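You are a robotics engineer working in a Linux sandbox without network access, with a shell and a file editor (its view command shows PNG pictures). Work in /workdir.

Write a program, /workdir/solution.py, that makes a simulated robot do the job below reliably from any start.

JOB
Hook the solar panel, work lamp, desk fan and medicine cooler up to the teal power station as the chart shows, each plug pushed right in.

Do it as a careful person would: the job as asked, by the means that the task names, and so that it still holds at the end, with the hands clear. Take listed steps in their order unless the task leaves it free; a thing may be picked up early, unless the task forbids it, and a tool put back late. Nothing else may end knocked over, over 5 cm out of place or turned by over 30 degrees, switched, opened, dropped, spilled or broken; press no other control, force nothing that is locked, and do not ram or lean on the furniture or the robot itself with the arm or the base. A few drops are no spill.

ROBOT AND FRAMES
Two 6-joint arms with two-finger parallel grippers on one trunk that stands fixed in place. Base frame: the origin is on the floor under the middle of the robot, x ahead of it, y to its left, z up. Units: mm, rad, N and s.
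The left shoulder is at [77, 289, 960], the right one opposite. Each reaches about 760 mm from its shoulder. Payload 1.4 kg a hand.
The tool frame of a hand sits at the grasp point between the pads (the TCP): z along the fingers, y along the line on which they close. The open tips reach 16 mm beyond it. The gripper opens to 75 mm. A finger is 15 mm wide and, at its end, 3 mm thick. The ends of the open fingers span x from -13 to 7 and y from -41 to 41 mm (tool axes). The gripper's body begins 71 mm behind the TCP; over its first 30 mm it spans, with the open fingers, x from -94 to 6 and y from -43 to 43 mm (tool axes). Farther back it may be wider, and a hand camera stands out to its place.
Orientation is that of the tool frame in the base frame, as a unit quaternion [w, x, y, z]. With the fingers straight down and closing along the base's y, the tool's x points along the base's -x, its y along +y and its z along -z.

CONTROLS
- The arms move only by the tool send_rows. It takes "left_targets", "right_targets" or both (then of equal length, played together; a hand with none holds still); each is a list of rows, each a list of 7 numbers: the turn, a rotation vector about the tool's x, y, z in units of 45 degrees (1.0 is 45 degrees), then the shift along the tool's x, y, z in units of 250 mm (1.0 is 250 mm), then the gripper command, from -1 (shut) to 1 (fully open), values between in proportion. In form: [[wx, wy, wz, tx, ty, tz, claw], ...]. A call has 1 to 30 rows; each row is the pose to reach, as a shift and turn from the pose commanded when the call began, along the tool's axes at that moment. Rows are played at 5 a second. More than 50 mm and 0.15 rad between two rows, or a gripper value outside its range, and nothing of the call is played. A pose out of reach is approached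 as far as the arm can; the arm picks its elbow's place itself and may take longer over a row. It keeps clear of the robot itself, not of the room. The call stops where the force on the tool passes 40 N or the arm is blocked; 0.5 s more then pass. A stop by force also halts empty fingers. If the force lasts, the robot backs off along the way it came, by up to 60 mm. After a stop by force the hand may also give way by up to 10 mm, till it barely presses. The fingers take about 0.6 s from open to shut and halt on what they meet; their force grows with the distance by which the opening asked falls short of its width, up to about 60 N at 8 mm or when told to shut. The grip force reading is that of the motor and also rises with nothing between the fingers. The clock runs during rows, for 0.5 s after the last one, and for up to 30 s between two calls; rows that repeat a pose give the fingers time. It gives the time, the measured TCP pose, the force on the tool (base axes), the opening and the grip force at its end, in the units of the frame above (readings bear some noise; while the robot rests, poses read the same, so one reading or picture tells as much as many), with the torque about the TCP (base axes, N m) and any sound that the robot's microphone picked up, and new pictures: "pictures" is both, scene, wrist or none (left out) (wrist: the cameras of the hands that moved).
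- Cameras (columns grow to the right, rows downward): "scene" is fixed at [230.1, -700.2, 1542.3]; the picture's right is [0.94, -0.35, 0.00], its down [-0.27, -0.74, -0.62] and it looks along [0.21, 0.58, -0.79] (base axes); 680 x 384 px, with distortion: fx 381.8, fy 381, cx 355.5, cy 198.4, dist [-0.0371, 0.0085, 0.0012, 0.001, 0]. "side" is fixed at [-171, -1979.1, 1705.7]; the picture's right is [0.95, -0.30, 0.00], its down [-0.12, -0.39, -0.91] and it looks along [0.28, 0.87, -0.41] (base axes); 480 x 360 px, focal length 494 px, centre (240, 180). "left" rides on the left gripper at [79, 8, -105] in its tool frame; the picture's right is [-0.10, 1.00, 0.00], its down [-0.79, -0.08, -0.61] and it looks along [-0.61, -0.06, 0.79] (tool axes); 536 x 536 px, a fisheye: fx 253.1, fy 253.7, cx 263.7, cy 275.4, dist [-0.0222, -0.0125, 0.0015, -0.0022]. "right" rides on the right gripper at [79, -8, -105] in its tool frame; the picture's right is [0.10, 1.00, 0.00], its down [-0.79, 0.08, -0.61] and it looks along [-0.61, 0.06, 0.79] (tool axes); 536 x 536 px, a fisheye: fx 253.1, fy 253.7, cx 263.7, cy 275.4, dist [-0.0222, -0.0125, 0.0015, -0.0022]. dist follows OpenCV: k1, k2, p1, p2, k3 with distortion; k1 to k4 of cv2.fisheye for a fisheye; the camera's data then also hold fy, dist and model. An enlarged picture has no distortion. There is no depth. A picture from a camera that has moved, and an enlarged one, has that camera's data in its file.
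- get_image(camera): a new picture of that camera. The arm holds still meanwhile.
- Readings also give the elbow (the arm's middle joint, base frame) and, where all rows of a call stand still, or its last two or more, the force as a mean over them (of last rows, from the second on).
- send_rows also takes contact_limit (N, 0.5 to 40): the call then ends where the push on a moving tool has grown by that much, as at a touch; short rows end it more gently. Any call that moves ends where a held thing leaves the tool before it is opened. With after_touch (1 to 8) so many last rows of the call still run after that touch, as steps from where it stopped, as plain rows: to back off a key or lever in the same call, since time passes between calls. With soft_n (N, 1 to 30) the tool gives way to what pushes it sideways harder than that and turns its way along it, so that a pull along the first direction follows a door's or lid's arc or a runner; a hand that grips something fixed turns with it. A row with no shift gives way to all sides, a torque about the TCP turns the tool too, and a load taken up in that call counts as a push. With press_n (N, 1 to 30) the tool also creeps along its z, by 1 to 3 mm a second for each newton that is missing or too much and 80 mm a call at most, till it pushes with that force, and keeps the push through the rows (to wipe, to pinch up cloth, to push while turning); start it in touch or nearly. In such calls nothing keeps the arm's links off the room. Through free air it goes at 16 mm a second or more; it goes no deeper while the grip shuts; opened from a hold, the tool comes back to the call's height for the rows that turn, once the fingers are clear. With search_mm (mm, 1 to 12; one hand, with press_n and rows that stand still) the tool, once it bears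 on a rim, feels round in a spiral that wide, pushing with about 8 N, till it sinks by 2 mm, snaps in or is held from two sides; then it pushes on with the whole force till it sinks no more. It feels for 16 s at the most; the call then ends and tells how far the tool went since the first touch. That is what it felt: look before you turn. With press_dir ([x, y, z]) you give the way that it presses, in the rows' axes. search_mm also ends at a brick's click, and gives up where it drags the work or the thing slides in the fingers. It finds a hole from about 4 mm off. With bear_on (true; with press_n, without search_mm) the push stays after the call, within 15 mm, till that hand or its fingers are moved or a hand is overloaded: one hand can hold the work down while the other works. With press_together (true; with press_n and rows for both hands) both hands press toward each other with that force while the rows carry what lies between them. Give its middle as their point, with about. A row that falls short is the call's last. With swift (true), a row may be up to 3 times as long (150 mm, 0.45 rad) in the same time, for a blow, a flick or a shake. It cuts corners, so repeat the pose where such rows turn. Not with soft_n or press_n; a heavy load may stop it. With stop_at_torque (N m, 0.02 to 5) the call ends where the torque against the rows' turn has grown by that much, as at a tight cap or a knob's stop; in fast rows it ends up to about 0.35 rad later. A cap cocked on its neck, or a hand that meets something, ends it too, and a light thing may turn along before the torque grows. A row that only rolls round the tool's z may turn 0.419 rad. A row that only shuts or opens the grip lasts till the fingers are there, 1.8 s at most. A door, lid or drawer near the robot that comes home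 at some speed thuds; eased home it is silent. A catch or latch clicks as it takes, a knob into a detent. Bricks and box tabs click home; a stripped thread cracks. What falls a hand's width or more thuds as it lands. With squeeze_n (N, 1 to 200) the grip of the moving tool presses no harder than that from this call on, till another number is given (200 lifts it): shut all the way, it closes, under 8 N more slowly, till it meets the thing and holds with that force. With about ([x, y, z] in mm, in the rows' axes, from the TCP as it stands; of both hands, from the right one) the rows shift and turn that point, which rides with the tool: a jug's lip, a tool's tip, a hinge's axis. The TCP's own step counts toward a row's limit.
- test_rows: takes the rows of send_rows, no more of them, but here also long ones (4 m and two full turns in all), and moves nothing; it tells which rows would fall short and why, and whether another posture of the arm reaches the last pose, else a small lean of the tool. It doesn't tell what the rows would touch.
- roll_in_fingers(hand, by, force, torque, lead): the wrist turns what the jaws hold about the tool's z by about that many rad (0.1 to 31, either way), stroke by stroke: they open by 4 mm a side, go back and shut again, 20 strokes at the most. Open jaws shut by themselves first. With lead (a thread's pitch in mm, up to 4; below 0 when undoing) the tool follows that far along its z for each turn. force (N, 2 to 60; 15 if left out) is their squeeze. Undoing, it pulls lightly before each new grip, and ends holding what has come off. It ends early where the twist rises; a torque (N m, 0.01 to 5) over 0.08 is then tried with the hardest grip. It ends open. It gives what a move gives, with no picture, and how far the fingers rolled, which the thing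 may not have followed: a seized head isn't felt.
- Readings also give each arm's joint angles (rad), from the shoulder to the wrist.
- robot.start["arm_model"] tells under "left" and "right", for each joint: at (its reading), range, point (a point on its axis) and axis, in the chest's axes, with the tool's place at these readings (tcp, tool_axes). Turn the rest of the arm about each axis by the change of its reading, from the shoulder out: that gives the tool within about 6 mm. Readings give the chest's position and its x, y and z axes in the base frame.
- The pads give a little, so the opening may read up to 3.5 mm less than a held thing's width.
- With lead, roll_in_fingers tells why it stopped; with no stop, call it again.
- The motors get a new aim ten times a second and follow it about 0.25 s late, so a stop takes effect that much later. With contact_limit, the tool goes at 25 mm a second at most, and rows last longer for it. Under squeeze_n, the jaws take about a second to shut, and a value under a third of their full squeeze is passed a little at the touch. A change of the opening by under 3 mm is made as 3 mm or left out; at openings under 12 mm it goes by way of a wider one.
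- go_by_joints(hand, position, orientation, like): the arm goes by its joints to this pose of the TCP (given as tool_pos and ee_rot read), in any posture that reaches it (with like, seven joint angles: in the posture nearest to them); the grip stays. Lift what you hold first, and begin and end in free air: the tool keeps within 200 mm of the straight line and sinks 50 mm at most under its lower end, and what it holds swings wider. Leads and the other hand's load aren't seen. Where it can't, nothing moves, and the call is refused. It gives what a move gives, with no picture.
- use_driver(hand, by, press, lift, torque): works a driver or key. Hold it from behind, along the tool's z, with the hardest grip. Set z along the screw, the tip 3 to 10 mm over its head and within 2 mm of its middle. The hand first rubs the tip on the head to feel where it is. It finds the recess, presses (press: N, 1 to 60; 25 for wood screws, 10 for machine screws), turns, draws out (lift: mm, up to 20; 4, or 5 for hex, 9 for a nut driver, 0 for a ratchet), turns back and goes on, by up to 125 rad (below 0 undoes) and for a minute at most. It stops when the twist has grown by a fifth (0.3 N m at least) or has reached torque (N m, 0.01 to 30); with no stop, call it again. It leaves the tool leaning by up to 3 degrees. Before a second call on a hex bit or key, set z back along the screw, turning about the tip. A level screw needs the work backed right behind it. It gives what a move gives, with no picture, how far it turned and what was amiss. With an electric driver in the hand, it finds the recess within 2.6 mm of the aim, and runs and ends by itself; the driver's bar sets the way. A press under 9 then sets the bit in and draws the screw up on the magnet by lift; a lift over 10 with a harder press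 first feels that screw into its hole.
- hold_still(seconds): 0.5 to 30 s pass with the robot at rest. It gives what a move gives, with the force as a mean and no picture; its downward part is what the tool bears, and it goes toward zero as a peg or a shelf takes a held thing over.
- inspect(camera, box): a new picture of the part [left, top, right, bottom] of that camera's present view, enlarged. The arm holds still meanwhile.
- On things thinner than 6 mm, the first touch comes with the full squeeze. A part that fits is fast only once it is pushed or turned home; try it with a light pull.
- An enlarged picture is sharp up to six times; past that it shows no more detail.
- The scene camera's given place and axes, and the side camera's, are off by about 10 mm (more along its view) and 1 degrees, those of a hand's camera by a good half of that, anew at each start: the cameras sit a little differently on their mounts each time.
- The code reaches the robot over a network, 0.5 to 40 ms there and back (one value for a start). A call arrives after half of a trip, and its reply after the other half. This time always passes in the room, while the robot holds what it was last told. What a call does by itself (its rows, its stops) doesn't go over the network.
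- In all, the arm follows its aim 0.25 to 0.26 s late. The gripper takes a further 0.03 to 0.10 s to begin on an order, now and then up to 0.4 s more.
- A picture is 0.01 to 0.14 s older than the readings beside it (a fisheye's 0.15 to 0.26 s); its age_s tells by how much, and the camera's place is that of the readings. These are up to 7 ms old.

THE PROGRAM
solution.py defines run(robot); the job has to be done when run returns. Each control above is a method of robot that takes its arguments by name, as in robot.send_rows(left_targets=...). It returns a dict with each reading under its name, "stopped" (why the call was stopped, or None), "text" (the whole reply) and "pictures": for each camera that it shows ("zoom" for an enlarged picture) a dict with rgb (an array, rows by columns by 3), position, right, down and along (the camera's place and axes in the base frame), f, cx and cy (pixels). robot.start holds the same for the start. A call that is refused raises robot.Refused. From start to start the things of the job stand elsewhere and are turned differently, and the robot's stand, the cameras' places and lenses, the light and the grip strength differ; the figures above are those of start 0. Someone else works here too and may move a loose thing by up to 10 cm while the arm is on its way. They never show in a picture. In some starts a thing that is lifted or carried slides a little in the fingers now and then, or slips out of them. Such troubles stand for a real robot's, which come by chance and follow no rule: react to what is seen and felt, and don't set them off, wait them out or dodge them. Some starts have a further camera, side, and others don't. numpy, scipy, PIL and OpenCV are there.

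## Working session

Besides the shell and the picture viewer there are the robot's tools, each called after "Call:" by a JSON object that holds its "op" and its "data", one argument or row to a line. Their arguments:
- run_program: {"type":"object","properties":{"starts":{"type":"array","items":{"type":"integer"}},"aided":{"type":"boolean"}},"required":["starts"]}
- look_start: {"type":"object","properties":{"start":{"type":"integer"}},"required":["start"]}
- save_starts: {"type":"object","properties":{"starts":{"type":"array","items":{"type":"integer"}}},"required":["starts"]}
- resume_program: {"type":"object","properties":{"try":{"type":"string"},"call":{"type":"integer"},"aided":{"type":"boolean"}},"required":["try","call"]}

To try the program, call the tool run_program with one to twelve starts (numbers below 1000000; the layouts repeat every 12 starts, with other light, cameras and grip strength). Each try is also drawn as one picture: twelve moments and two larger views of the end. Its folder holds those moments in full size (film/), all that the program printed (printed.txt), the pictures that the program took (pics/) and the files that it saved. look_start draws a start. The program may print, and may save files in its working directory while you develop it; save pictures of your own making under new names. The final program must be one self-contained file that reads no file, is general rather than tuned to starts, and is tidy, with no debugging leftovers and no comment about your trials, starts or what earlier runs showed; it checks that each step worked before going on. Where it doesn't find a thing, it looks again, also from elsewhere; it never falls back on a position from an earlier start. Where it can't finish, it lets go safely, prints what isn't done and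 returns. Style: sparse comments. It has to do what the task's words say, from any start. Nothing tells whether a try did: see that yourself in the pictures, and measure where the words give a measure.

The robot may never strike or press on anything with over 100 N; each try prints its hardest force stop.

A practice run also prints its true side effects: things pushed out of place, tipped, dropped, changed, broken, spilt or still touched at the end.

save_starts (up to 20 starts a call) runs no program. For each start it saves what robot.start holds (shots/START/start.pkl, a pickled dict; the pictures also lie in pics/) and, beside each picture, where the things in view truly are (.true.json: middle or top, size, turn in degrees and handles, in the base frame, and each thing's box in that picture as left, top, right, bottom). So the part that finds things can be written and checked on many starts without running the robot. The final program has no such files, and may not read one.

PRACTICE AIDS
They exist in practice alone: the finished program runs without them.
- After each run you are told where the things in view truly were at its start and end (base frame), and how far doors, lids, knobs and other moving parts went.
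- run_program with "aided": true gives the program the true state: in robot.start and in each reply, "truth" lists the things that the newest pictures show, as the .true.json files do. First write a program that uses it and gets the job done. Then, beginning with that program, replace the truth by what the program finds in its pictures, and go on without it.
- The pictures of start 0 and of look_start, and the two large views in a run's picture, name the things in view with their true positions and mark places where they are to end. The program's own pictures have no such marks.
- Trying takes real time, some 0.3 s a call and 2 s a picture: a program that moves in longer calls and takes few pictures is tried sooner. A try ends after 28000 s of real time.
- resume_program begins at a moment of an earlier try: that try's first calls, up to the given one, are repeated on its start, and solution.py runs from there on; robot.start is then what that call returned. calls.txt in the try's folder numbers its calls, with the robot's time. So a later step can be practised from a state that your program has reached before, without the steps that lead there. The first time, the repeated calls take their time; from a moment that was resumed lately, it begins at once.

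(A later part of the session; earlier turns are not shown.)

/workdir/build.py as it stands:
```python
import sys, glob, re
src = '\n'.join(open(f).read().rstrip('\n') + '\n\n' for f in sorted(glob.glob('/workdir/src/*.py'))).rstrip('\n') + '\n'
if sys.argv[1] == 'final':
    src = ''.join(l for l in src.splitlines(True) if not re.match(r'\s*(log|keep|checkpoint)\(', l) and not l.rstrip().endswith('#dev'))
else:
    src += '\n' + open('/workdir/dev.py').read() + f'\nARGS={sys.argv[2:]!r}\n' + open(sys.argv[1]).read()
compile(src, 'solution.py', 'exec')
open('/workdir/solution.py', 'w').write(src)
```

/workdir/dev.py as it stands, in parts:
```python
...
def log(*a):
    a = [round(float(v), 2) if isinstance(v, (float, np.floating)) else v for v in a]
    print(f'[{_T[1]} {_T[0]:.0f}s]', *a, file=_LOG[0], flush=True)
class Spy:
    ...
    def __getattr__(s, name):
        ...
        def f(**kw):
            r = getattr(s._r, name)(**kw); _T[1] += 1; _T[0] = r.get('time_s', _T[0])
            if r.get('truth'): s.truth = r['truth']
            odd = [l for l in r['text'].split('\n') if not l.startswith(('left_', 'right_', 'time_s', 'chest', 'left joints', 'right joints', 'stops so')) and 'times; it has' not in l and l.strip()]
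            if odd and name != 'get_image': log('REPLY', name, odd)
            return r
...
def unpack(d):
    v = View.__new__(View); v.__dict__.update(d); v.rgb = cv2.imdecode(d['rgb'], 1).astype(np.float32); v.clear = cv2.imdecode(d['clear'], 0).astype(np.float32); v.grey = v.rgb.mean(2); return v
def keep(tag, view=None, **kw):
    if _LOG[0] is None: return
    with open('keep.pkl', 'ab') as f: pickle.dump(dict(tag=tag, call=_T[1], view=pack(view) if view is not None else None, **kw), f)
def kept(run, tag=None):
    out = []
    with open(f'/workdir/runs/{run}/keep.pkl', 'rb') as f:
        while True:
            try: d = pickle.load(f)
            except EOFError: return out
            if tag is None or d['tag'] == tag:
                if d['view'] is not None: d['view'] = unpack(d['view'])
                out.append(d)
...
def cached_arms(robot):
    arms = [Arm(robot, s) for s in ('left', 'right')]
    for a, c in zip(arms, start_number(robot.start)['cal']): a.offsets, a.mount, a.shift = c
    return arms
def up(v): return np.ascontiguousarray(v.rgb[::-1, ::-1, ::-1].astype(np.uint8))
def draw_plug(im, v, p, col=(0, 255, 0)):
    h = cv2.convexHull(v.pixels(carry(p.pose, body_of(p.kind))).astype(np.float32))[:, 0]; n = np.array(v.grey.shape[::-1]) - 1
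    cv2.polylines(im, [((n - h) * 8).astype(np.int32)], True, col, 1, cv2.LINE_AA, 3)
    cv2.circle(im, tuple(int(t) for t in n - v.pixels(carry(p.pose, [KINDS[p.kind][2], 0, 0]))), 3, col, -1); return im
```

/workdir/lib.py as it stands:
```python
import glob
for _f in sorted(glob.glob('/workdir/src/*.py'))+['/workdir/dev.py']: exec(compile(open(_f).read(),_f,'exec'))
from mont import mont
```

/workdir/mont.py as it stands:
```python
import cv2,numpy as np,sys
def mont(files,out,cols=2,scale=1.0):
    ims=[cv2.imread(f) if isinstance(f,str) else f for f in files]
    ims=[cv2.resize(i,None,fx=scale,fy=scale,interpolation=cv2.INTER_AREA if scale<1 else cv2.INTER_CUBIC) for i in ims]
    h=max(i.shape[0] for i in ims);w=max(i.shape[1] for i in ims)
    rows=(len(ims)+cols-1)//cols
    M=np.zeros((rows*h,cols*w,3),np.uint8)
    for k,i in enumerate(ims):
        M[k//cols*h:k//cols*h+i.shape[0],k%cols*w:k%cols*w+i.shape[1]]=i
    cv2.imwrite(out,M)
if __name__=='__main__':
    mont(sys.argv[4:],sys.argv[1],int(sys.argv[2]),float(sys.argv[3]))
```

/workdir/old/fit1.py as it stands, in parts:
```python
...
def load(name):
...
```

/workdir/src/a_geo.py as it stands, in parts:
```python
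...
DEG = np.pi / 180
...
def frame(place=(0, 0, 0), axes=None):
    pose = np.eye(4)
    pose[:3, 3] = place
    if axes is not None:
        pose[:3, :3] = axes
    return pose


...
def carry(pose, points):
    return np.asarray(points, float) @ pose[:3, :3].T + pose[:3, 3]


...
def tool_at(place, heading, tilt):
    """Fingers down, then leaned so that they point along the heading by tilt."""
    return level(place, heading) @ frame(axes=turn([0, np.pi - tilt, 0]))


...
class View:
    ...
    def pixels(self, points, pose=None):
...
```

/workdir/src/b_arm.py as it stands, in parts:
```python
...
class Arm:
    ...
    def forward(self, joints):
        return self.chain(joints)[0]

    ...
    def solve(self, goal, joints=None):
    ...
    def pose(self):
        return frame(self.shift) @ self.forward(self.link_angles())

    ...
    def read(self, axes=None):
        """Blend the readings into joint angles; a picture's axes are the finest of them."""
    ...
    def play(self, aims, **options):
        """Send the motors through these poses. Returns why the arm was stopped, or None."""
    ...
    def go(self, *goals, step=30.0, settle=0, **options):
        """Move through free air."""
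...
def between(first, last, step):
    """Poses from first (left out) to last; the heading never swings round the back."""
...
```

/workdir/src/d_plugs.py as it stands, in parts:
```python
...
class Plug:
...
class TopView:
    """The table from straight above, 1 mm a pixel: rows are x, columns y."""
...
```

View /workdir/runs/014_start1/film.png

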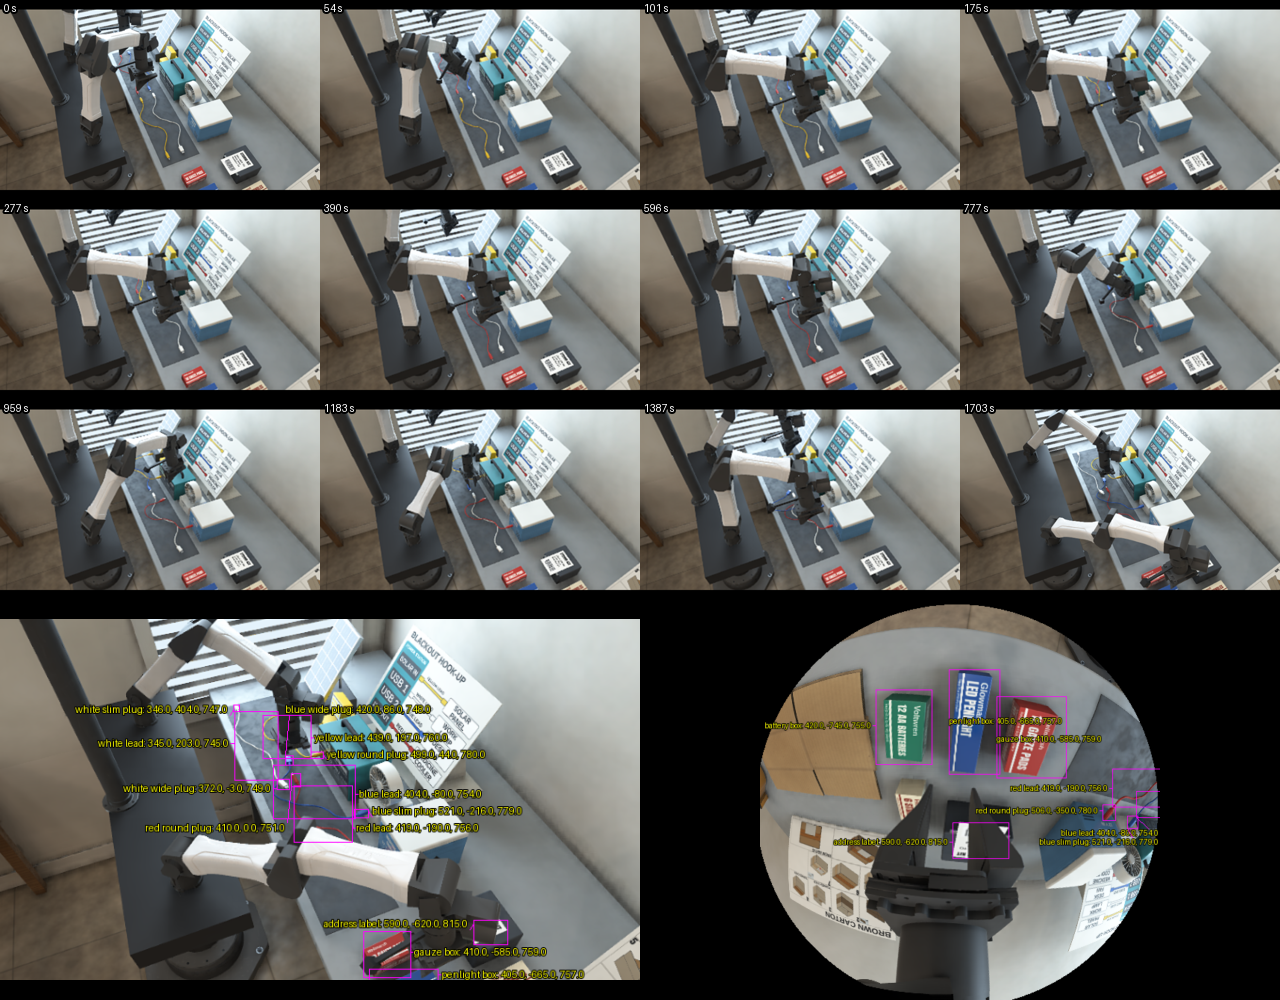

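```bash
cd /workdir; sed -i "s/'stops so')/'stops so', 'hardest press', 'heard: snap')/" dev.py; sed -i "s/    a = \[round(float(v), 2).*/    a = [round(float(v), 2) if isinstance(v, (float, np.floating)) else v for v in a]; a = [' '.join(str(v).replace('np.float64', '').replace('array', '').split()) for v in a]/" dev.py
cat > lg.sh <<'E'
# lg.sh RUN from to [grep]
awk -v a=$2 -v b=$3 '{n=substr($1,2)+0} n>=a && n<=b' /workdir/runs/$1/log.txt | grep -v "hardest press" | grep -E "${4:-.}" | sed 's/np.float64//g; s/array//g; s/  */ /g; s/\[ /[/g' | cut -c1-${5:-200}
E
bash lg.sh 014_start1 51 300 | grep -v -E "ray |CHECK"
```

```text
[51 71s] calib 4319 0.16 1.7 [(([0.4 , 0.09, -0.15, 2.77, -0.35, 0.23]), ([71.72, 8.1 , -107.92]), ([11.05, 1.67, -0.07])), (([0.03, 0.33, -0.1 , 2.07, 1.29, -2.7 ]), ([86.83, -4.59, -116.84]), ([5.11
[51 71s] area [342. -444. 422. 386.] 8
[62 98s] place power station (([506.81, -32.62]), 0, (0.93))
[62 98s] place solar panel (([542.71, 271.6 ]), 0, (0.89))
[62 98s] place work lamp (([549.32, 134.32]), 0, (0.95))
[62 98s] place desk fan (([528. , -217.3]), 0, (0.98))
[62 98s] place medicine cooler (([505.88, -349.14]), 0, (0.98))
[74 118s] examine yellow [342. -442.] 1.0 -> [341.41 -442.49 748.52] -91 1.0 [('round', (0.9))] 
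[76 122s] examine yellow [346. -62.] 1.0 -> [344.83 -62.65 748.52] 89 1.0 [('round', (0.9))] 
[76 122s] MOVE yellow round behind 
[76 122s] plan left to [366. 323.] 75 merit 38.99 tail [351.29 -74.73] tool z [0. 0. -1.] 18
[80 135s] down [-0.03 1.98 -0.03] [0.12 0.29 -0.37]
[81 137s] grip 11.5 [-0.65 2.45 -0.42]
[97 172s] examine yellow [334. -92.] 1.0 -> [333.2 -92.52 748.5 ] -86 0.99 [('round', (0.9))] 
[100 178s] examine yellow [366. 314.] 0.99 -> [365.24 315.94 748.51] 90 1.0 [('round', (0.88))] crowded
[100 178s] MOVE yellow round 
[100 178s] plan left to [414. 264.33] 60 merit 55.64 tail [334.12 -80.84] tool z [0. 0.01 -1. ] 17
[103 186s] down [-0.74 -0.81 0.24] [-0.4 0.13 -0.3 ]
[104 188s] grip 11.5 [-1.08 -0.86 -0.27]
[120 219s] examine yellow [414. 264.] 1.0 -> [414.87 265.62 748.49] 60 0.96 [('round', (0.89))] 
[123 226s] examine yellow [332. -90.] 0.99 -> [332.67 -92.13 748.52] -85 0.95 [('round', (0.9))] 
[123 226s] INSERT SOLAR OUT left
[128 234s] measure SOLAR OUT [542.87 272.53 777.61] [0.16 0.93 0.11] -2.99 0.89
[131 241s] down [0.07 1.03 -0.21] [0.26 -0.11 0.22]
[132 243s] grip 11.3 [-0.47 0.85 -1.14]
[134 249s] sight 0.87 [0.23 -0.28 -1.34 0. 2.87 -1.24]
[134 249s] follow -0.09 -0.93 0.97
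[135 252s] rehearsal [-6.61 -1.99 0.47]
[136 252s] sight 0.86 [0.03 -0.17 -0.09 -0. 0.15 -0.41]
[136 252s] follow 0.14 0.43 0.94
[137 254s] landed (0, 0) [0.75 -0.95 -0.19] [0.24 0.09 -0.21] clear 9.11
[138 256s] push 6 [2.57 -1.81 1.93] [-3.68 0.52 -0.9 ] 
[139 258s] push 9 [2.83 -1.75 1.9 ] [-4.96 0.28 -1.35] 
[140 259s] push 12 [5.41 -1.93 1.78] [-6.1 0.13 -0.86] 
[141 260s] push 15 [7.26 -1.99 1.32] [-11.41 0.85 2.16] 
[142 261s] REPLY send_rows ['heard: snap']
[142 261s] push 18 [11.26 -2.18 1.14] [-11.59 0.86 3.11] snap
[158 289s] examine yellow [344. -54.] 1.0 -> [343.22 -55.14 748.53] -93 1.0 [('round', (0.9))] 
[158 289s] INSERT SOLAR IN left
[163 298s] measure SOLAR IN [507.84 42.17 777.41] [1.04 -0.21 -0.09] -1.27 0.8
[166 307s] down [0.12 0.23 0.66] [0.18 -0.08 0.23]
[167 308s] grip 11.5 [-0.71 -0.47 1.07]
[170 317s] sight 0.83 [-0.71 -0.32 -0.57 0. -0.43 -1.3 ]
[170 317s] follow 0.13 -0.13 0.7
[171 319s] rehearsal [-8.64 -3. 0.52]
[172 319s] sight 0.81 [-0.28 -0.2 -0.05 -0. 0.24 -0.57]
[172 319s] follow 0.37 -0.04 0.69
[173 322s] landed (0, 0) [1.11 -0. -0.66] [0.03 0.05 0.07] clear 6.14
[174 323s] push 6 [2.81 -0.93 0.26] [-2.51 -1. -1.16] 
[175 325s] push 9 [4.34 -0.25 -0.12] [-7.42 1.16 0.03] 
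[176 326s] push 12 [6.13 0.31 -0.73] [-10.8 1.09 2.6 ] 
[177 327s] REPLY send_rows ['heard: snap']
[177 327s] push 15 [9.76 0.66 -0.82] [-13.45 1.75 5.13] snap
[194 357s] examine red [340. 6.] 1.0 -> [340.28 7.61 748.54] -97 1.0 [('round', (0.89))] 
[196 361s] examine red [350. 384.] 0.99 -> [351.1 383.87 748.55] 86 0.93 [('round', (0.88))] 
[196 361s] MOVE red round behind 
[196 361s] plan right to [354. -454.33] -90 merit 70.75 tail [349.77 -56.36] tool z [-0. -0. -1.] 18
[199 370s] down [0.51 0.56 1.61] [0.26 -0.22 -0.22]
[200 371s] grip 11.5 [0.74 0.5 0.31]
[217 408s] examine red [352. -454.] 1.0 -> [352.67 -452.53 748.54] -90 1.0 [('round', (0.9))] 
[219 412s] examine red [362. -40.] 1.0 -> [361.15 -40. 748.52] 104 1.0 [('round', (0.9))] 
[219 412s] INSERT 12 V IN right
[223 418s] measure 12 V IN [505.69 -349.24 777.62] [-0.19 -0.1 0.12] -1.4 0.8
[226 427s] down [-0.37 -0.52 0.76] [0.02 0.07 0.23]
[227 428s] grip 11.5 [-3.27 -0.92 0.14]
[230 436s] sight 0.86 [0.22 0.38 1.81 0. -1.58 0.33]
[230 436s] follow 0.14 -0.12 0.89
[231 439s] rehearsal [-6.9 -2.91 0.07]
[232 439s] sight 0.87 [0.29 0.07 0.04 -0. -0.27 0.12]
[232 439s] follow -0.04 -0.27 0.86
[233 442s] landed (0, 0) [0.75 0.31 0.18] [-0.11 0.14 -0.27] clear 2.78
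[234 443s] push 6 [1.96 -0.37 0.66] [-3.5 0.17 -0.36] 
[235 445s] push 9 [2.26 0.09 0.4 ] [-7.37 0.15 -1.19] 
[236 446s] push 12 [3.07 0.28 -0.03] [-9.06 0.39 1.45] 
[237 447s] push 15 [4.07 0.5 -0.17] [-11.45 0.76 4.32] 
[238 448s] push 18 [4.68 0.66 -0.38] [-15.56 0.9 6.02] 
[239 449s] push 21 [5.35 0.49 -0.73] [-18.68 0.68 9.51] 
[240 450s] push 24 [5.43 0.82 -0.97] [-20.76 0.49 10.33] 
[241 452s] push 27 [5.63 1.09 -1.87] [-23.85 0.61 13.93] 
[242 453s] push 30 [5.76 1.26 -2.74] [-27.71 0.56 16.79] 
[243 454s] push 33 [5.93 1.56 -3.74] [-30.23 1.16 17.68] 
[250 467s] REPLY send_rows ['stopped in row 9 (right hand): the arm was blocked; the commanded pose is now the measured one']
[252 471s] rehearsal [-17.38 -4.53 -5.76]
[253 471s] sight 0.87 [0.06 -0.1 0.46 0. -0.91 -0.17]
[253 471s] follow -2.4 -1.06 0.85
[254 473s] landed (0, 1.3) [-8.51 1.39 -6.57] [0.44 2.38 -0. ] clear 2.82
[255 475s] push 6 [-7.49 -0.99 -5.94] [-2.72 0.13 1.03] 
[256 477s] push 9 [-7.44 -1.51 -6.1 ] [-6.2 0.94 1.37] 
[257 478s] push 12 [-7.51 -1.52 -6.63] [-8.28 0.98 3.46] 
[258 479s] push 15 [-7.73 -1.7 -7.95] [-10.56 1.08 2.52] 
[259 480s] push 18 [-7.81 -1.73 -12.04] [-10.81 0.69 4.01] 
[260 481s] push 21 [-8.07 -1.84 -17.82] [-11.76 0.73 3.95] 
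[261 482s] push 24 [-7.86 -0.66 -24.93] [-14.37 0.95 5.02] 
[262 483s] push 27 [-3.84 -1.75 -28.82] [-15.88 0.19 6.65] 
[263 485s] push 30 [2.86 -2.63 -29. ] [-18.63 1.14 10.09] 
[264 486s] push 33 [6.44 -2.8 -29.32] [-24.09 1.22 14.38] 
[272 503s] rehearsal [-18.32 -0.62 -8.43]
[273 503s] sight 0.84 [0.34 0.16 0.8 0. -2.45 0.32]
[273 503s] follow 1.08 3.0 0.87
[274 506s] landed (0, -1.3) [-5.68 0.64 -8.25] [0.28 2.36 -0.27] clear 3.09
[275 507s] push 6 [8.41 -2.55 2.26] [-0.66 0.19 0.3 ] 
[276 509s] push 9 [8.72 -2.45 2.39] [-7.55 0.88 1.21] 
[277 510s] push 12 [8.6 -2.14 1.96] [-9.77 1.11 3.3 ] 
[278 511s] push 15 [10.8 -1.14 -1.62] [-6.11 0.99 -0.88] 
[279 512s] push 18 [12.25 -0.73 -2.44] [-14.24 1.32 5.69] 
[280 514s] push 21 [12.8 -0.48 -2.81] [-18.43 1.53 10.28] 
[281 515s] push 24 [12.76 -0.57 -3.47] [-23.72 1.53 13.75] 
[282 516s] push 27 [12.69 -0.12 -3.76] [-25.78 1.1 15.89] 
[283 517s] push 30 [16.14 0.22 -6.07] [-21.43 1.25 11.81] 
[290 530s] REPLY send_rows ['stopped in row 9 (right hand): the arm was blocked; the commanded pose is now the measured one']
[292 534s] rehearsal [-12.05 0.43 -6.23]
[293 534s] sight 0.81 [0.64 0.13 1.44 0. -5.13 0.36]
[293 534s] follow -1.21 -0.29 0.83
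[293 534s] TROUBLE the red plug has turned in the fingers
```

```bash
cd /workdir; cat > sh.py <<'E'
from lib import *
import sys
run=sys.argv[1];tags=sys.argv[2].split(',');cols=int(sys.argv[3]);sc=float(sys.argv[4])
rs=[(int(a),int(b)) for a,b in zip(sys.argv[5::2],sys.argv[6::2])] or [(0,1e9)]
ims=[]
with open(f'/workdir/runs/{run}/keep.pkl','rb') as f:
    while True:
        try: k=pickle.load(f)
        except EOFError: break
        if k['tag'] in tags and k['view'] is not None and any(a<=k['call']<=b for a,b in rs):
            v=unpack(k['view']);im=up(v)
            if 'kind' in k: draw_plug(im,v,Plug(k['colour'],k['kind'],k['pose']))
            if 'S' in k:
                n=np.array(v.grey.shape[::-1])-1
                for seg in ([(0,-25,0),(0,-14,0)],[(0,25,0),(0,14,0)],[(0,0,8),(0,0,12)]): cv2.polylines(im,[(n-v.pixels(carry(k['S'],seg))).astype(np.int32)],False,(255,0,255),1)
            cv2.putText(im,f"{k['tag']} {k['call']}",(5,25),0,0.9,(255,0,255),2);ims.append(im)
mont(ims,'v/a.png',cols,sc)
E
python3 sh.py 014_start1 own,missed,seated 4 0.6 134 145 228 260 345 355; bash lg.sh 014_start1 335 445 | grep -v -E "ray |CHECK"
```

```text
[336 615s] measure 12 V IN [513.82 -351.81 777.65] [8.19 -0.14 -1.23] -0.55 0.73
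[339 623s] down [-10.54 0.46 0.11] [-0.2 2.72 -0.48]
[340 624s] grip 11.5 [-9.55 0.62 0.07]
[342 631s] sight 0.86 [0.78 0.27 0.09 0. -0.75 0.39]
[342 631s] follow 0.24 -0.37 0.93
[343 634s] rehearsal [-19.76 -0.72 -13.84]
[344 634s] sight 0.85 [0.31 0.35 -0.25 -0. 0.24 0.56]
[344 634s] follow -0.01 0.26 0.95
[345 636s] landed (0, 0) [-7.52 -0.06 -7.72] [0.31 2.39 -0.46] clear 8.64
[346 638s] push 6 [2.47 -1.67 -0.39] [-1.67 0.45 0.63] 
[347 639s] push 9 [4.45 -1.66 -0.51] [-8.61 1.19 1.19] 
[348 640s] push 12 [5.62 -1.66 -0.79] [-11.85 1.44 3.95] 
[349 642s] push 15 [6.44 -0.81 -1.04] [-14.1 1.25 6.24] 
[350 643s] REPLY send_rows ['heard: snap']
[350 643s] push 18 [9.52 -0.48 -1.53] [-14.87 1.1 5.91] snap
[367 672s] examine red [360. -66.] 1.0 -> [360.81 -65.04 748.54] 90 1.0 [('round', (0.91))] 
[367 672s] INSERT 12 V OUT right
[371 677s] measure 12 V OUT [508.99 -107.61 776.86] [4.45 -0.32 -0.36] 0.57 0.91
[374 686s] down [-6.43 -2.21 -0.27] [-0.32 1.52 0.07]
[375 687s] grip 11.5 [-5.76 -2.9 -0.56]
[378 695s] sight 0.81 [-0.12 0.71 0.28 0. 0.18 1.5 ]
[378 695s] follow 0.04 -0.24 0.87
[379 698s] rehearsal [-12.11 -4.17 -6.34]
[380 698s] sight 0.82 [0.48 0.11 -0.05 0. -0.23 0.16]
[380 698s] follow 0.53 0.62 0.82
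[381 700s] landed (0, 0) [-5.71 -3.95 -7.33] [-1.22 2.07 -0.08] clear 8.04
[382 702s] push 6 [-2.77 -5.15 -8.12] [-3.88 0.67 1.99] 
[383 704s] push 9 [-2.81 -5.83 -9.73] [-8.48 0.18 3.48] 
[384 705s] push 12 [-2.91 -7.4 -14.26] [-9.5 0.57 3.49] 
[385 706s] push 15 [-2.99 -9.35 -22.25] [-10.32 1.36 4.04] 
[386 707s] push 18 [-3.18 -12.55 -31.95] [-11.02 1.85 5.39] 
[387 708s] push 21 [-2.88 -13.25 -33.04] [-21.5 0.93 18.52] 
[388 709s] push 24 [-2.98 -13.44 -33.27] [-23.89 0.49 18.18] 
[389 710s] push 27 [-2.8 -13.35 -33.56] [-24.29 1.05 19.14] 
[390 711s] push 30 [-2.31 -13.83 -33.82] [-26.04 1.06 20.88] 
[391 712s] push 33 [-1.81 -14.28 -34.06] [-28.97 0.41 23.06] 
[399 730s] rehearsal [-13.84 -2.94 -5.53]
[400 730s] sight 0.82 [0.44 0.03 1.83 0. -4.31 -0.11]
[400 730s] follow -0.7 -0.36 0.78
[401 732s] landed (0, 1.3) [-6.2 -3.34 -5.81] [-0.94 2.13 0.05] clear 6.77
[402 734s] push 6 [-1.07 -3.9 -4.28] [-3.5 0.6 2.18] 
[403 735s] push 9 [-0.9 -5. -7.26] [-9.26 -0.73 1.99] 
[404 736s] push 12 [-1.01 -6.45 -12.8 ] [-8.96 0.86 3.5 ] 
[405 738s] push 15 [-0.87 -9.89 -21.42] [-10.51 0.57 3.96] 
[406 739s] push 18 [-1.18 -12.67 -30.05] [-13.04 2.03 7.89] 
[407 740s] push 21 [-0.99 -13.01 -30.83] [-19.45 1.16 17.13] 
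[408 741s] push 24 [-1.14 -13.31 -31.23] [-23.05 0.48 18.4 ] 
[409 742s] push 27 [-0.97 -13.79 -31.47] [-24.63 0.87 21.59] 
[410 743s] push 30 [-0.65 -14.12 -31.76] [-26.93 0.56 22.23] 
[411 744s] REPLY send_rows ['stopped in row 3 (right hand): the force on the tool passed its limit at 40 N (the readings are from after the stop); the commanded pose is now the measured one']
[411 744s] push 33 [-4.17 -13.07 -31.62] [-31.37 0.78 23.39] 
[420 766s] rehearsal [-5.61 0.46 2.08]
[421 766s] sight 0.8 [0.46 0.04 0.4 -0. -1.13 0.08]
[421 766s] follow 0.17 0.6 0.68
[422 768s] landed (0, -1.3) [1.54 0.72 -0.71] [0.33 -0.2 0.04] clear 7.18
[423 770s] push 6 [1.95 1.2 -0.45] [-3.1 0.59 -1.07] 
[424 771s] push 9 [3.16 0.95 -0.68] [-6.92 0.17 -0.13] 
[425 772s] push 12 [3.47 0.5 -1.12] [-12.42 -0.47 3.78] 
[426 773s] push 15 [3.71 -0.07 -1.48] [-15.75 -0.24 7.59] 
[427 774s] push 18 [3.79 -0.22 -2.96] [-17.76 0.23 7.4 ] 
[428 776s] push 21 [5.41 -0.35 -8.82] [-16.65 0.6 6.81] 
[429 777s] push 24 [7.92 -0.78 -14.41] [-18.86 1.02 7.51] 
[430 778s] push 27 [10.94 -0.9 -19.11] [-21.88 0.44 10.57] 
[431 779s] push 30 [12.4 -1.09 -21.19] [-27.34 -0.42 16.11] 
[432 780s] REPLY send_rows ['stopped in row 2 (right hand): the force on the tool passed its limit at 40 N (the readings are from after the stop); the commanded pose is now the measured one']
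[432 780s] push 33 [8.4 0.05 -20.8 ] [0. 0.8 -1.6] 
[441 801s] rehearsal [-4.65 1.79 0.7 ]
[442 801s] sight 0.63 [1.19 1.3 -2.01 -0. 0.06 2.44]
[442 801s] follow -0.25 -0.53 0.47
[442 801s] TROUBLE the socket 12 V OUT is not where it was
```

View /workdir/v/a.png

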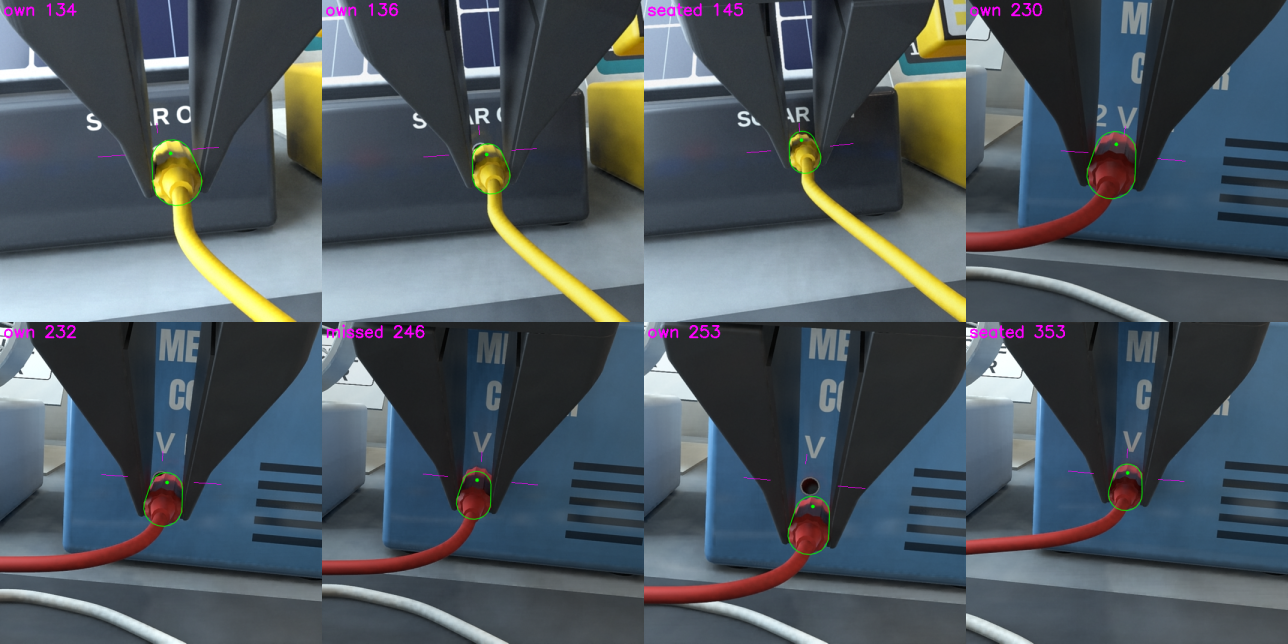

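```bash
cd /workdir; bash lg.sh 014_start1 445 470 | grep -v -E "ray |CHECK"; bash lg.sh 014_start1 545 562 examine; bash lg.sh 014_start1 640 940 | grep -v -E "ray |CHECK|REPLY|TROUBLE the left arm" | cut -c1-170 | head -70; cat > top.py <<'E'
from lib import *
import sys
# top.py RUN call call ...: the survey that ends just after each call
ims=[]
for arg in sys.argv[1:]:
    if 'start' in arg: run=arg;ks=kept(run,'top');continue
    c=int(arg);vs=[k for k in ks if k['call']>c][:4] if c>=0 else ks[-4:]
    top=TopView([k['view'] for k in vs],[[220,-620],[600,520]])
    im=np.ascontiguousarray(top.rgb[::-1,::-1,::-1].clip(0,255).astype(np.uint8));cv2.putText(im,f"{run} {vs[0]['call']}",(5,370),0,0.6,(255,0,255),2);ims.append(im)
cv2.imwrite('v/a.png',np.vstack(ims))
E
python3 top.py 014_start1 86 445 700 -1
```

```text
[457 830s] examine red [456. -106.] 1.0 -> [454.75 -105.34 748.55] 10 1.0 [('round', (0.9))] 
[457 830s] INSERT 12 V OUT right
[461 835s] measure 12 V OUT [510.44 -107.92 776.96] [1.45 -0.35 -0.52] 0.77 0.91
[464 840s] down [3.39 2.73 2.41] [0.63 -0.89 0.35]
[465 842s] grip 11.3 [3.36 2.72 2.53]
[467 845s] sight 0.79 [0.22 0.78 3.83 0. -12.07 1.38]
[467 845s] follow 0.46 -0.33 0.89
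[467 845s] TROUBLE the red plug has turned in the fingers
[557 1000s] examine white [408. -434.] 0.97 -> [407.76 -433.37 747.45] -78 0.98 [('wide', (0.45)), ('slim', (0.43))] 
[559 1004s] examine white [422. -52.] 0.93 -> [422.28 -55. 747.43] 86 0.9 [('wide', (0.43)), ('slim', (0.74))] 
[643 1167s] examine blue [418. 6.] 1.0 -> [420.53 6.29 747.53] -89 1.0 [('wide', (0.51)), ('slim', (0.84))] 
[645 1171s] examine blue [414. 384.] 0.9 -> [413.87 385.63 747.46] 91 0.98 [('wide', (0.87)), ('slim', (0.61))] 
[645 1171s] MOVE blue slim behind 
[645 1171s] plan right to [342. -425.] -90 merit 63.9 tail [386.37 -29.48] tool z [0. -0. -1.] 16
[649 1183s] down [16.7 -1.34 6.07] [-0.62 -0.18 -1.51]
[650 1184s] grip 0.0 [16.63 0.61 -2.43]
[650 1184s] TROUBLE the fingers did not close on the blue plug alone
[665 1214s] examine blue [400. 12.] 1.0 -> [400.32 12.78 747.48] -102 0.99 [('wide', (0.51)), ('slim', (0.85))] 
[667 1218s] examine blue [414. 382.] 0.88 -> [413.99 385.36 747.47] 91 0.97 [('wide', (0.89)), ('slim', (0.61))] 
[667 1218s] MOVE blue slim behind 
[667 1218s] plan right to [342. -439.67] -90 merit 66.79 tail [380.91 -43.57] tool z [-0. -0. -1.] 19
[671 1229s] down [-2.28 1.59 0.82] [0.07 0.17 0.6 ]
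[672 1231s] grip 12.1 [-1.4 1.56 -0.09]
[689 1267s] examine blue [340. -438.] 1.0 -> [340.94 -437.37 747.56] -89 1.0 [('wide', (0.53)), ('slim', (0.87))] 
[691 1271s] examine blue [402. -32.] 1.0 -> [401.6 -29.43 747.46] 93 1.0 [('wide', (0.85)), ('slim', (0.65))] crowded
[691 1271s] INSERT FAN 5 V right
[695 1277s] measure FAN 5 V [529.08 -217.2 777.24] [1.08 0.1 -0.26] 3.38 0.89
[698 1285s] down [1.73 0.36 1.23] [-0.2 -0.4 0.32]
[699 1287s] grip 12.2 [-1.49 0.5 0.02]
[702 1295s] sight 0.82 [-0.12 0.17 1.11 -0. 0.64 0.26]
[702 1295s] follow 0.79 -0.7 0.97
[703 1298s] rehearsal [-8.76 1.95 0.77]
[704 1298s] sight 0.81 [0.34 0.05 0.02 0. -0.36 0.05]
[704 1298s] follow -0.61 -0.2 0.95
[705 1300s] landed (0, 0) [-0.01 0.67 0.16] [-0.19 0.69 0.25] clear 9.97
[706 1302s] push 6 [0.47 2.16 0.22] [-4.2 0.18 2.02] 
[707 1304s] push 9 [0.38 2.31 0.2 ] [-8.82 -1.15 3.27] 
[708 1305s] push 12 [1.14 1.62 -0.16] [-10.44 -0.95 3.78] 
[709 1306s] push 15 [2.01 1.44 -0.4 ] [-12.6 -0.92 6.22] 
[710 1307s] push 18 [4.49 1.38 -0.55] [-14.87 -1.75 6.96] snap
[727 1335s] examine white [408. -434.] 0.97 -> [407.94 -433.67 747.51] -78 0.99 [('wide', (0.46)), ('slim', (0.42))] 
[729 1339s] examine white [422. -52.] 0.94 -> [422.48 -54.96 747.41] 86 0.88 [('wide', (0.41)), ('slim', (0.75))] 
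[744 1367s] examine white [408. -434.] 0.98 -> [407.95 -433.55 747.57] -78 0.98 [('wide', (0.46)), ('slim', (0.42))] 
[746 1372s] examine white [422. -52.] 0.95 -> [422.5 -54.97 747.4 ] 86 0.88 [('wide', (0.42)), ('slim', (0.76))] 
[761 1400s] examine white [408. -434.] 0.97 -> [408.01 -434.27 747.56] -78 0.99 [('wide', (0.46)), ('slim', (0.41))] 
[763 1404s] examine white [422. -52.] 0.94 -> [422.32 -54.87 747.4 ] 86 0.88 [('wide', (0.44)), ('slim', (0.76))] 
[778 1432s] examine white [408. -434.] 0.98 -> [407.88 -433.41 747.52] -78 0.98 [('wide', (0.47)), ('slim', (0.4))] 
[780 1436s] examine white [422. -52.] 0.95 -> [422.62 -54.82 747.48] 86 0.9 [('wide', (0.41)), ('slim', (0.75))] 
[782 1443s] examine white [376. -700.] 0.71 -> [373.82 -698.25 747.48] 90 0.71 [('wide', (0.07)), ('slim', (0.08))] 
[797 1470s] examine white [408. -434.] 0.97 -> [408.08 -433.89 747.49] -78 0.98 [('wide', (0.47)), ('slim', (0.4))] 
[799 1474s] examine white [422. -52.] 0.94 -> [423.03 -54.83 747.47] 86 0.9 [('wide', (0.4)), ('slim', (0.74))] 
[814 1502s] examine white [408. -434.] 0.96 -> [408. -433.71 747.48] -78 0.99 [('wide', (0.47)), ('slim', (0.4))] 
[816 1506s] examine white [422. -52.] 0.95 -> [422.88 -54.95 747.38] 86 0.9 [('wide', (0.41)), ('slim', (0.74))] 
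[818 1512s] examine white [410. -658.] 0.76 -> [398.6 -669.51 747.56] 1 0.72 [('wide', (0.39)), ('slim', (0.55))] crowded
[820 1513s] examine white [374. -568.] 0.72 -> [387.59 -577.6 747.57] -178 0.79 [('wide', (0.45)), ('slim', (0.62))] crowded
[820 1513s] MOVE white slim behind in the way
[820 1513s] plan left to [342. 411.] 90 merit 63.09 tail [379.79 14.8 ] tool z [0.21 -0.01 -0.98] 16
[824 1524s] down [0.94 0.76 -0.02] [-0.23 -0.09 -0.01]
[825 1525s] grip 12.1 [0.76 0.59 -1. ]
[847 1562s] examine blue [384. 28.] 0.9 -> [384.29 26.54 747.48] 50 0.95 [('wide', (0.9))] crowded
[847 1562s] MOVE blue wide 
[847 1562s] plan left to [414. 88.33] 90 merit 37.67 tail None tool z [0. 0. -1.] 26
[851 1572s] down [-0.08 -0.62 0.06] [-0.5 0.07 -0.17]
[852 1574s] grip 15.8 [-0.5 -0.11 -1.4 ]
[873 1606s] examine blue [414. 90.] 0.97 -> [414.4 89. 747.49] 86 1.0 [('wide', (0.88))] crowded
[873 1606s] MOVE blue wide 
[873 1606s] plan left to [354. 88.33] 105 merit 38.79 tail None tool z [-0. -0. -1.] 18
[877 1615s] down [-0.59 1.9 -2.37] [0.15 0.42 -0.09]
[878 1617s] grip 15.8 [-0.32 1.06 -2.33]
[899 1647s] examine blue [352. 102.] 1.0 -> [352.67 103.54 747.42] 100 1.0 [('wide', (0.86))] crowded
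[899 1647s] MOVE blue wide 
[899 1647s] plan left to [390. 88.33] 105 merit 39.19 tail None tool z [-0. 0. -1.] 17
[903 1655s] down [-0.43 0.84 -1.06] [-0.17 0.04 -0.19]
[904 1657s] grip 16.6 [2.39 0.76 -1. ]
[906 1660s] TROUBLE the plug slipped out of the left hand
[924 1684s] examine blue [370. 118.] 1.0 -> [369.93 116.78 747.57] 96 1.0 [('wide', (0.92))] crowded
[924 1684s] MOVE blue wide 
[924 1684s] plan left to [414. 73.67] 90 merit 38.31 tail None tool z [0. -0. -1.] 16
[928 1693s] down [0.77 0.6 -1.15] [0.11 -0.06 0.18]
[929 1694s] grip 16.4 [0.38 0.82 -1.71]
```

View /workdir/v/a.png

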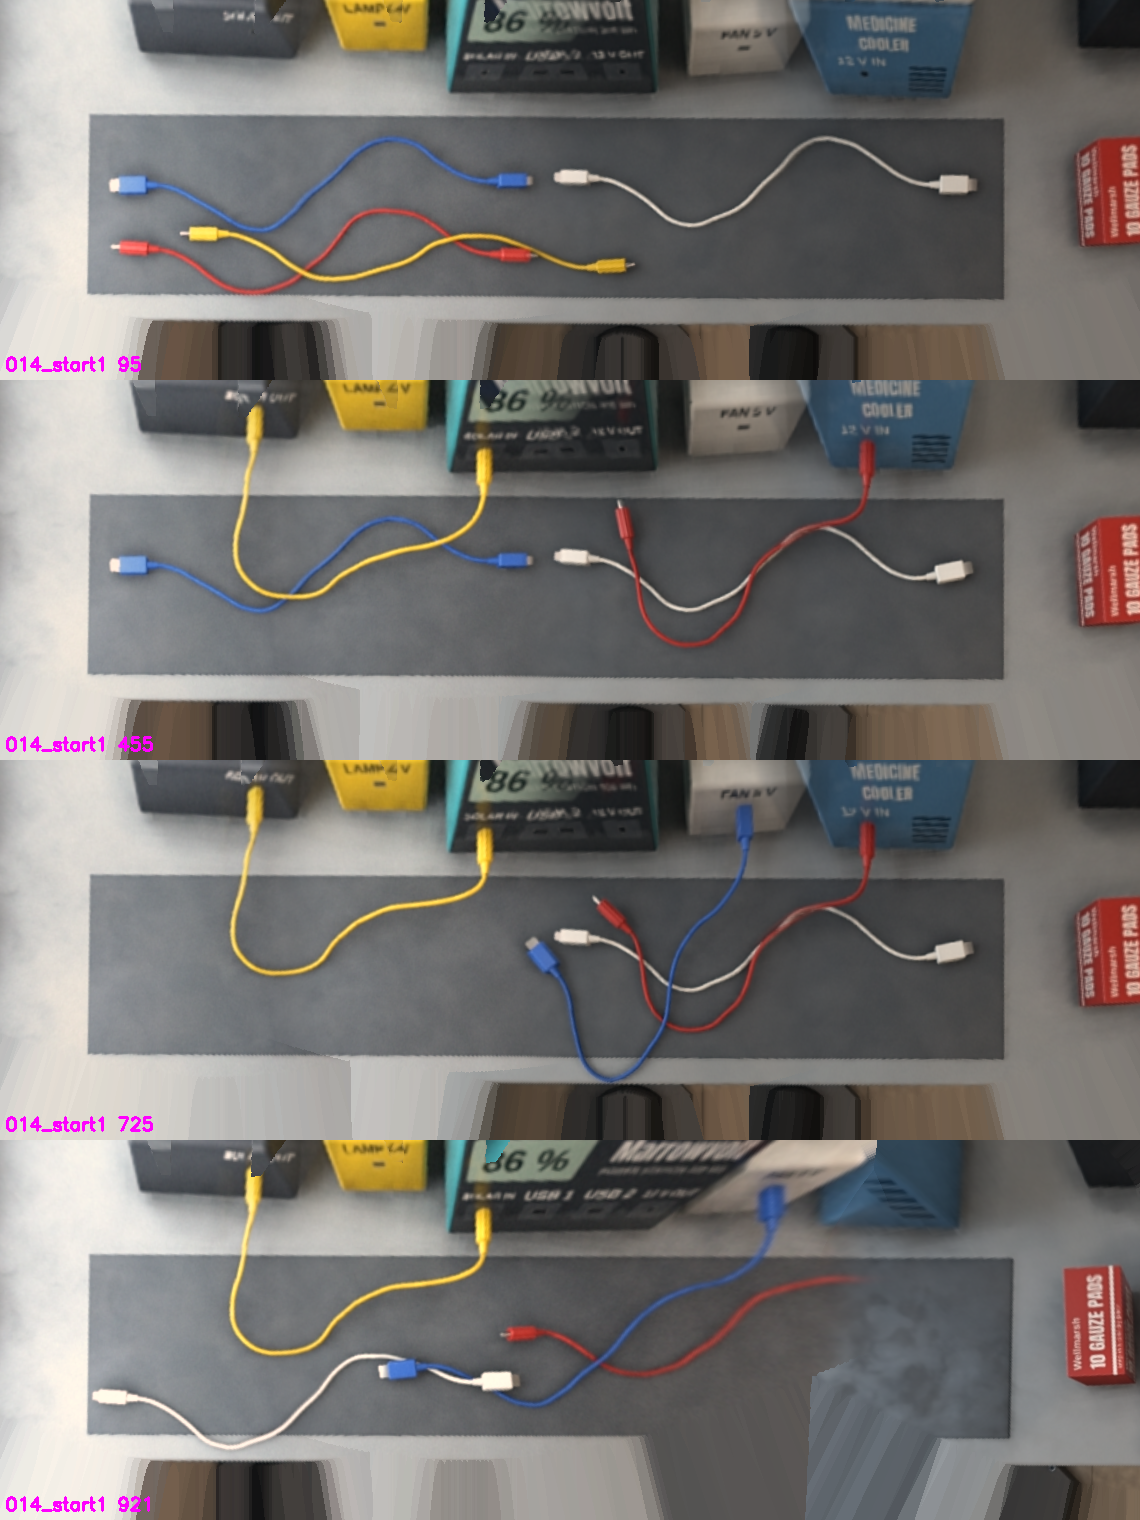

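```bash
cd /workdir; bash lg.sh 014_start1 770 940 "REPLY" 260 | head; grep -E "^\[(78|8|9)[0-9]* " runs/014_start1/log.txt | grep REPLY | grep -v "\['hardest press of base, trunk or arm so far: 33 N'\]" | grep -v "left" | cut -c1-330 | head -5; python3 sh.py 014_start1 plug 4 0.6 100 100 457 457 557 559 691 691 847 847 873 873 899 899
cat > e5.py <<'E'
def run(robot):
    robot=Spy(robot)
    try:
        L,R=cached_arms(robot)
        def res(tag):
            out=[]
            q=R.solve(R.aim,R.joints)
            for s in (1,-1):
                R.play([R.forward(q+s*0.03*k) for k in (.5,1,1,1,.75,.5,.25,0)]);out.append((q-R.joints)*1000)
            log(tag,'mid',(out[0]+out[1])/2,'half',(out[1]-out[0])/2)
        def sync(tag,P):
            r=robot.go_by_joints(hand='right',position=P[:3,3].tolist(),orientation=np.roll(Rotation.from_matrix(P[:3,:3]).as_quat(),1).tolist(),like=list(R.reply['right_joint angles']))
            R.reply=r;R.read();R.aim=P;log(tag,(R.solve(P,R.joints)-R.joints)*1000)
        res('start');sync('sync same',R.aim);res('synced')
        P=tool_at((380,-200,860),0,30*DEG);R.go(P);res('moved')
        sync('sync same',R.aim);res('synced')
        sync('sync meas',R.forward(R.joints));res('synced')
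        R.play(between(R.aim,frame([0,100,0])@R.aim,20),contact_limit=0.5);res('after stop')
        sync('sync meas',R.forward(R.joints));res('synced')
        R.go(P);R.play(between(R.aim,frame([0,0,-160])@R.aim,10));log(R.pose[:3,3],R.force)
        try: sync('sync in contact',R.forward(R.joints))
        except robot.Refused as e: log('refused',e)
        R.go(P);res('after blocked');sync('sync',R.aim);res('synced')
        log(robot.test_rows(right_targets=[[0,0,0,0,0,0,1]])['text'])
        R.go(tool_at((400,-300,1000),0,30*DEG));A=R.aim
        R.play(between(A,frame([0,-600,0])@A,40));log(R.pose[:3,3]);R.play(between(R.aim,A,40));log(R.pose[:3,3]);res('after short')
    except Exception: log(traceback.format_exc());print('CRASH')
E
python3 build.py e5.py
```

```text
[819 1513s] REPLY send_rows ["right hand out of reach, approached as far as the arm can: row 1 (row 1: the arm can't take that pose from this posture; short by 4.0 mm and 0.0 rad)", 'hardest press of base, trunk or arm so far: 33 N']
[821 1515s] REPLY send_rows ["right hand out of reach, approached as far as the arm can: row 1 (row 1: the arm can't take that pose from this posture; short by 21.0 mm and 0.017 rad)", 'hardest press of base, trunk or arm so far: 33 N']
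[826 1526s] REPLY send_rows ["right hand out of reach, approached as far as the arm can: row 1 (row 1: the arm can't take that pose from this posture; short by 29.0 mm and 0.017 rad)", 'hardest press of base, trunk or arm so far: 33 N']
[832 1541s] REPLY send_rows ["right hand out of reach, approached as far as the arm can: row 1 (row 1: the arm can't take that pose from this posture; short by 30.0 mm and 0.017 rad)", 'hardest press of base, trunk or arm so far: 33 N']
[835 1547s] REPLY send_rows ["right hand out of reach, approached as far as the arm can: row 1 (row 1: the arm can't take that pose from this posture; short by 28.0 mm and 0.017 rad)", 'hardest press of base, trunk or arm so far: 33 N']
```

View /workdir/v/a.png

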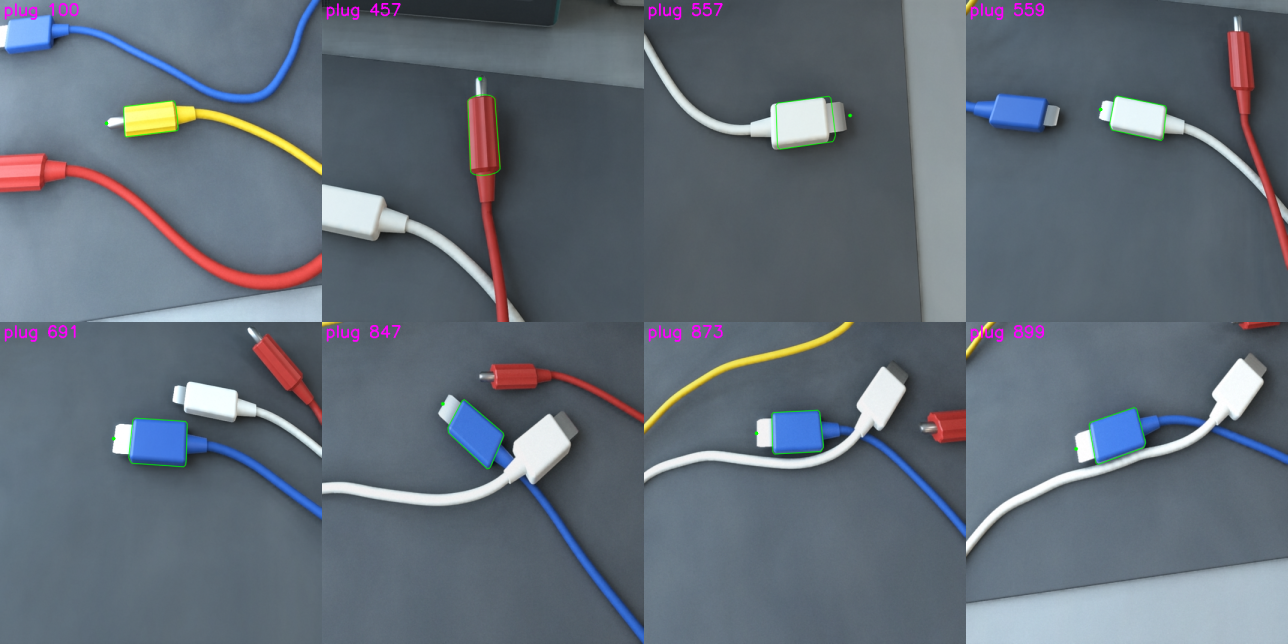

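Call:
{"op": "run_program", "data": {
  "starts": [0],
  "aided": true
}}

```text
start 0: the program ran to its end; ended at 63 s after 35 calls; force stops 1, the hardest at 46 N; side effects: none; picture: runs/015_start0/film.png
truly, at the start (base frame, mm): yellow lead middle [366.0, -251.0, 744.0]; yellow round plug middle [376.0, -63.0, 748.0], turned -3.0 degrees; yellow round plug middle [356.0, -440.0, 748.0], turned 177.0 degrees; white lead middle [448.0, -234.0, 744.0]; white slim plug middle [435.0, -47.0, 747.0], turned 4.0 degrees; white wide plug middle [460.0, -423.0, 747.0], turned -176.0 degrees; blue lead middle [433.0, 201.0, 744.0]; blue wide plug middle [418.0, 389.0, 747.0], turned 5.0 degrees; blue slim plug middle [448.0, 14.0, 747.0], turned -176.0 degrees; red lead middle [332.0, 199.0, 744.0]; red round plug middle [331.0, 388.0, 748.0], turned 0.0 degrees; red round plug middle [332.0, 10.0, 748.0], turned -180.0 degrees; work lamp middle [596.0, 151.0, 814.0], turned -98.0 degrees; teal power station middle [611.0, -28.0, 819.0], turned -91.0 degrees; solar panel middle [631.0, 302.0, 883.0], turned -90.0 degrees; desk fan middle [586.0, -214.0, 827.0], turned -89.0 degrees
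truly, at the end (base frame, mm): yellow lead middle [366.0, -251.0, 744.0]; yellow round plug middle [376.0, -63.0, 748.0], turned -3.0 degrees; yellow round plug middle [356.0, -440.0, 748.0], turned 177.0 degrees; white lead middle [448.0, -234.0, 744.0]; white slim plug middle [435.0, -47.0, 747.0], turned 4.0 degrees; white wide plug middle [460.0, -423.0, 747.0], turned -176.0 degrees; blue lead middle [433.0, 201.0, 744.0]; blue wide plug middle [418.0, 389.0, 747.0], turned 5.0 degrees; blue slim plug middle [448.0, 14.0, 747.0], turned -176.0 degrees; red lead middle [332.0, 199.0, 744.0]; red round plug middle [331.0, 388.0, 748.0], turned 0.0 degrees; red round plug middle [332.0, 10.0, 748.0], turned -180.0 degrees; teal power station middle [611.0, -28.0, 819.0], turned -91.0 degrees; desk fan middle [586.0, -214.0, 827.0], turned -89.0 degrees; work lamp middle [596.0, 151.0, 814.0], turned -98.0 degrees; medicine cooler middle [600.0, -353.0, 804.0], turned -90.0 degrees
```

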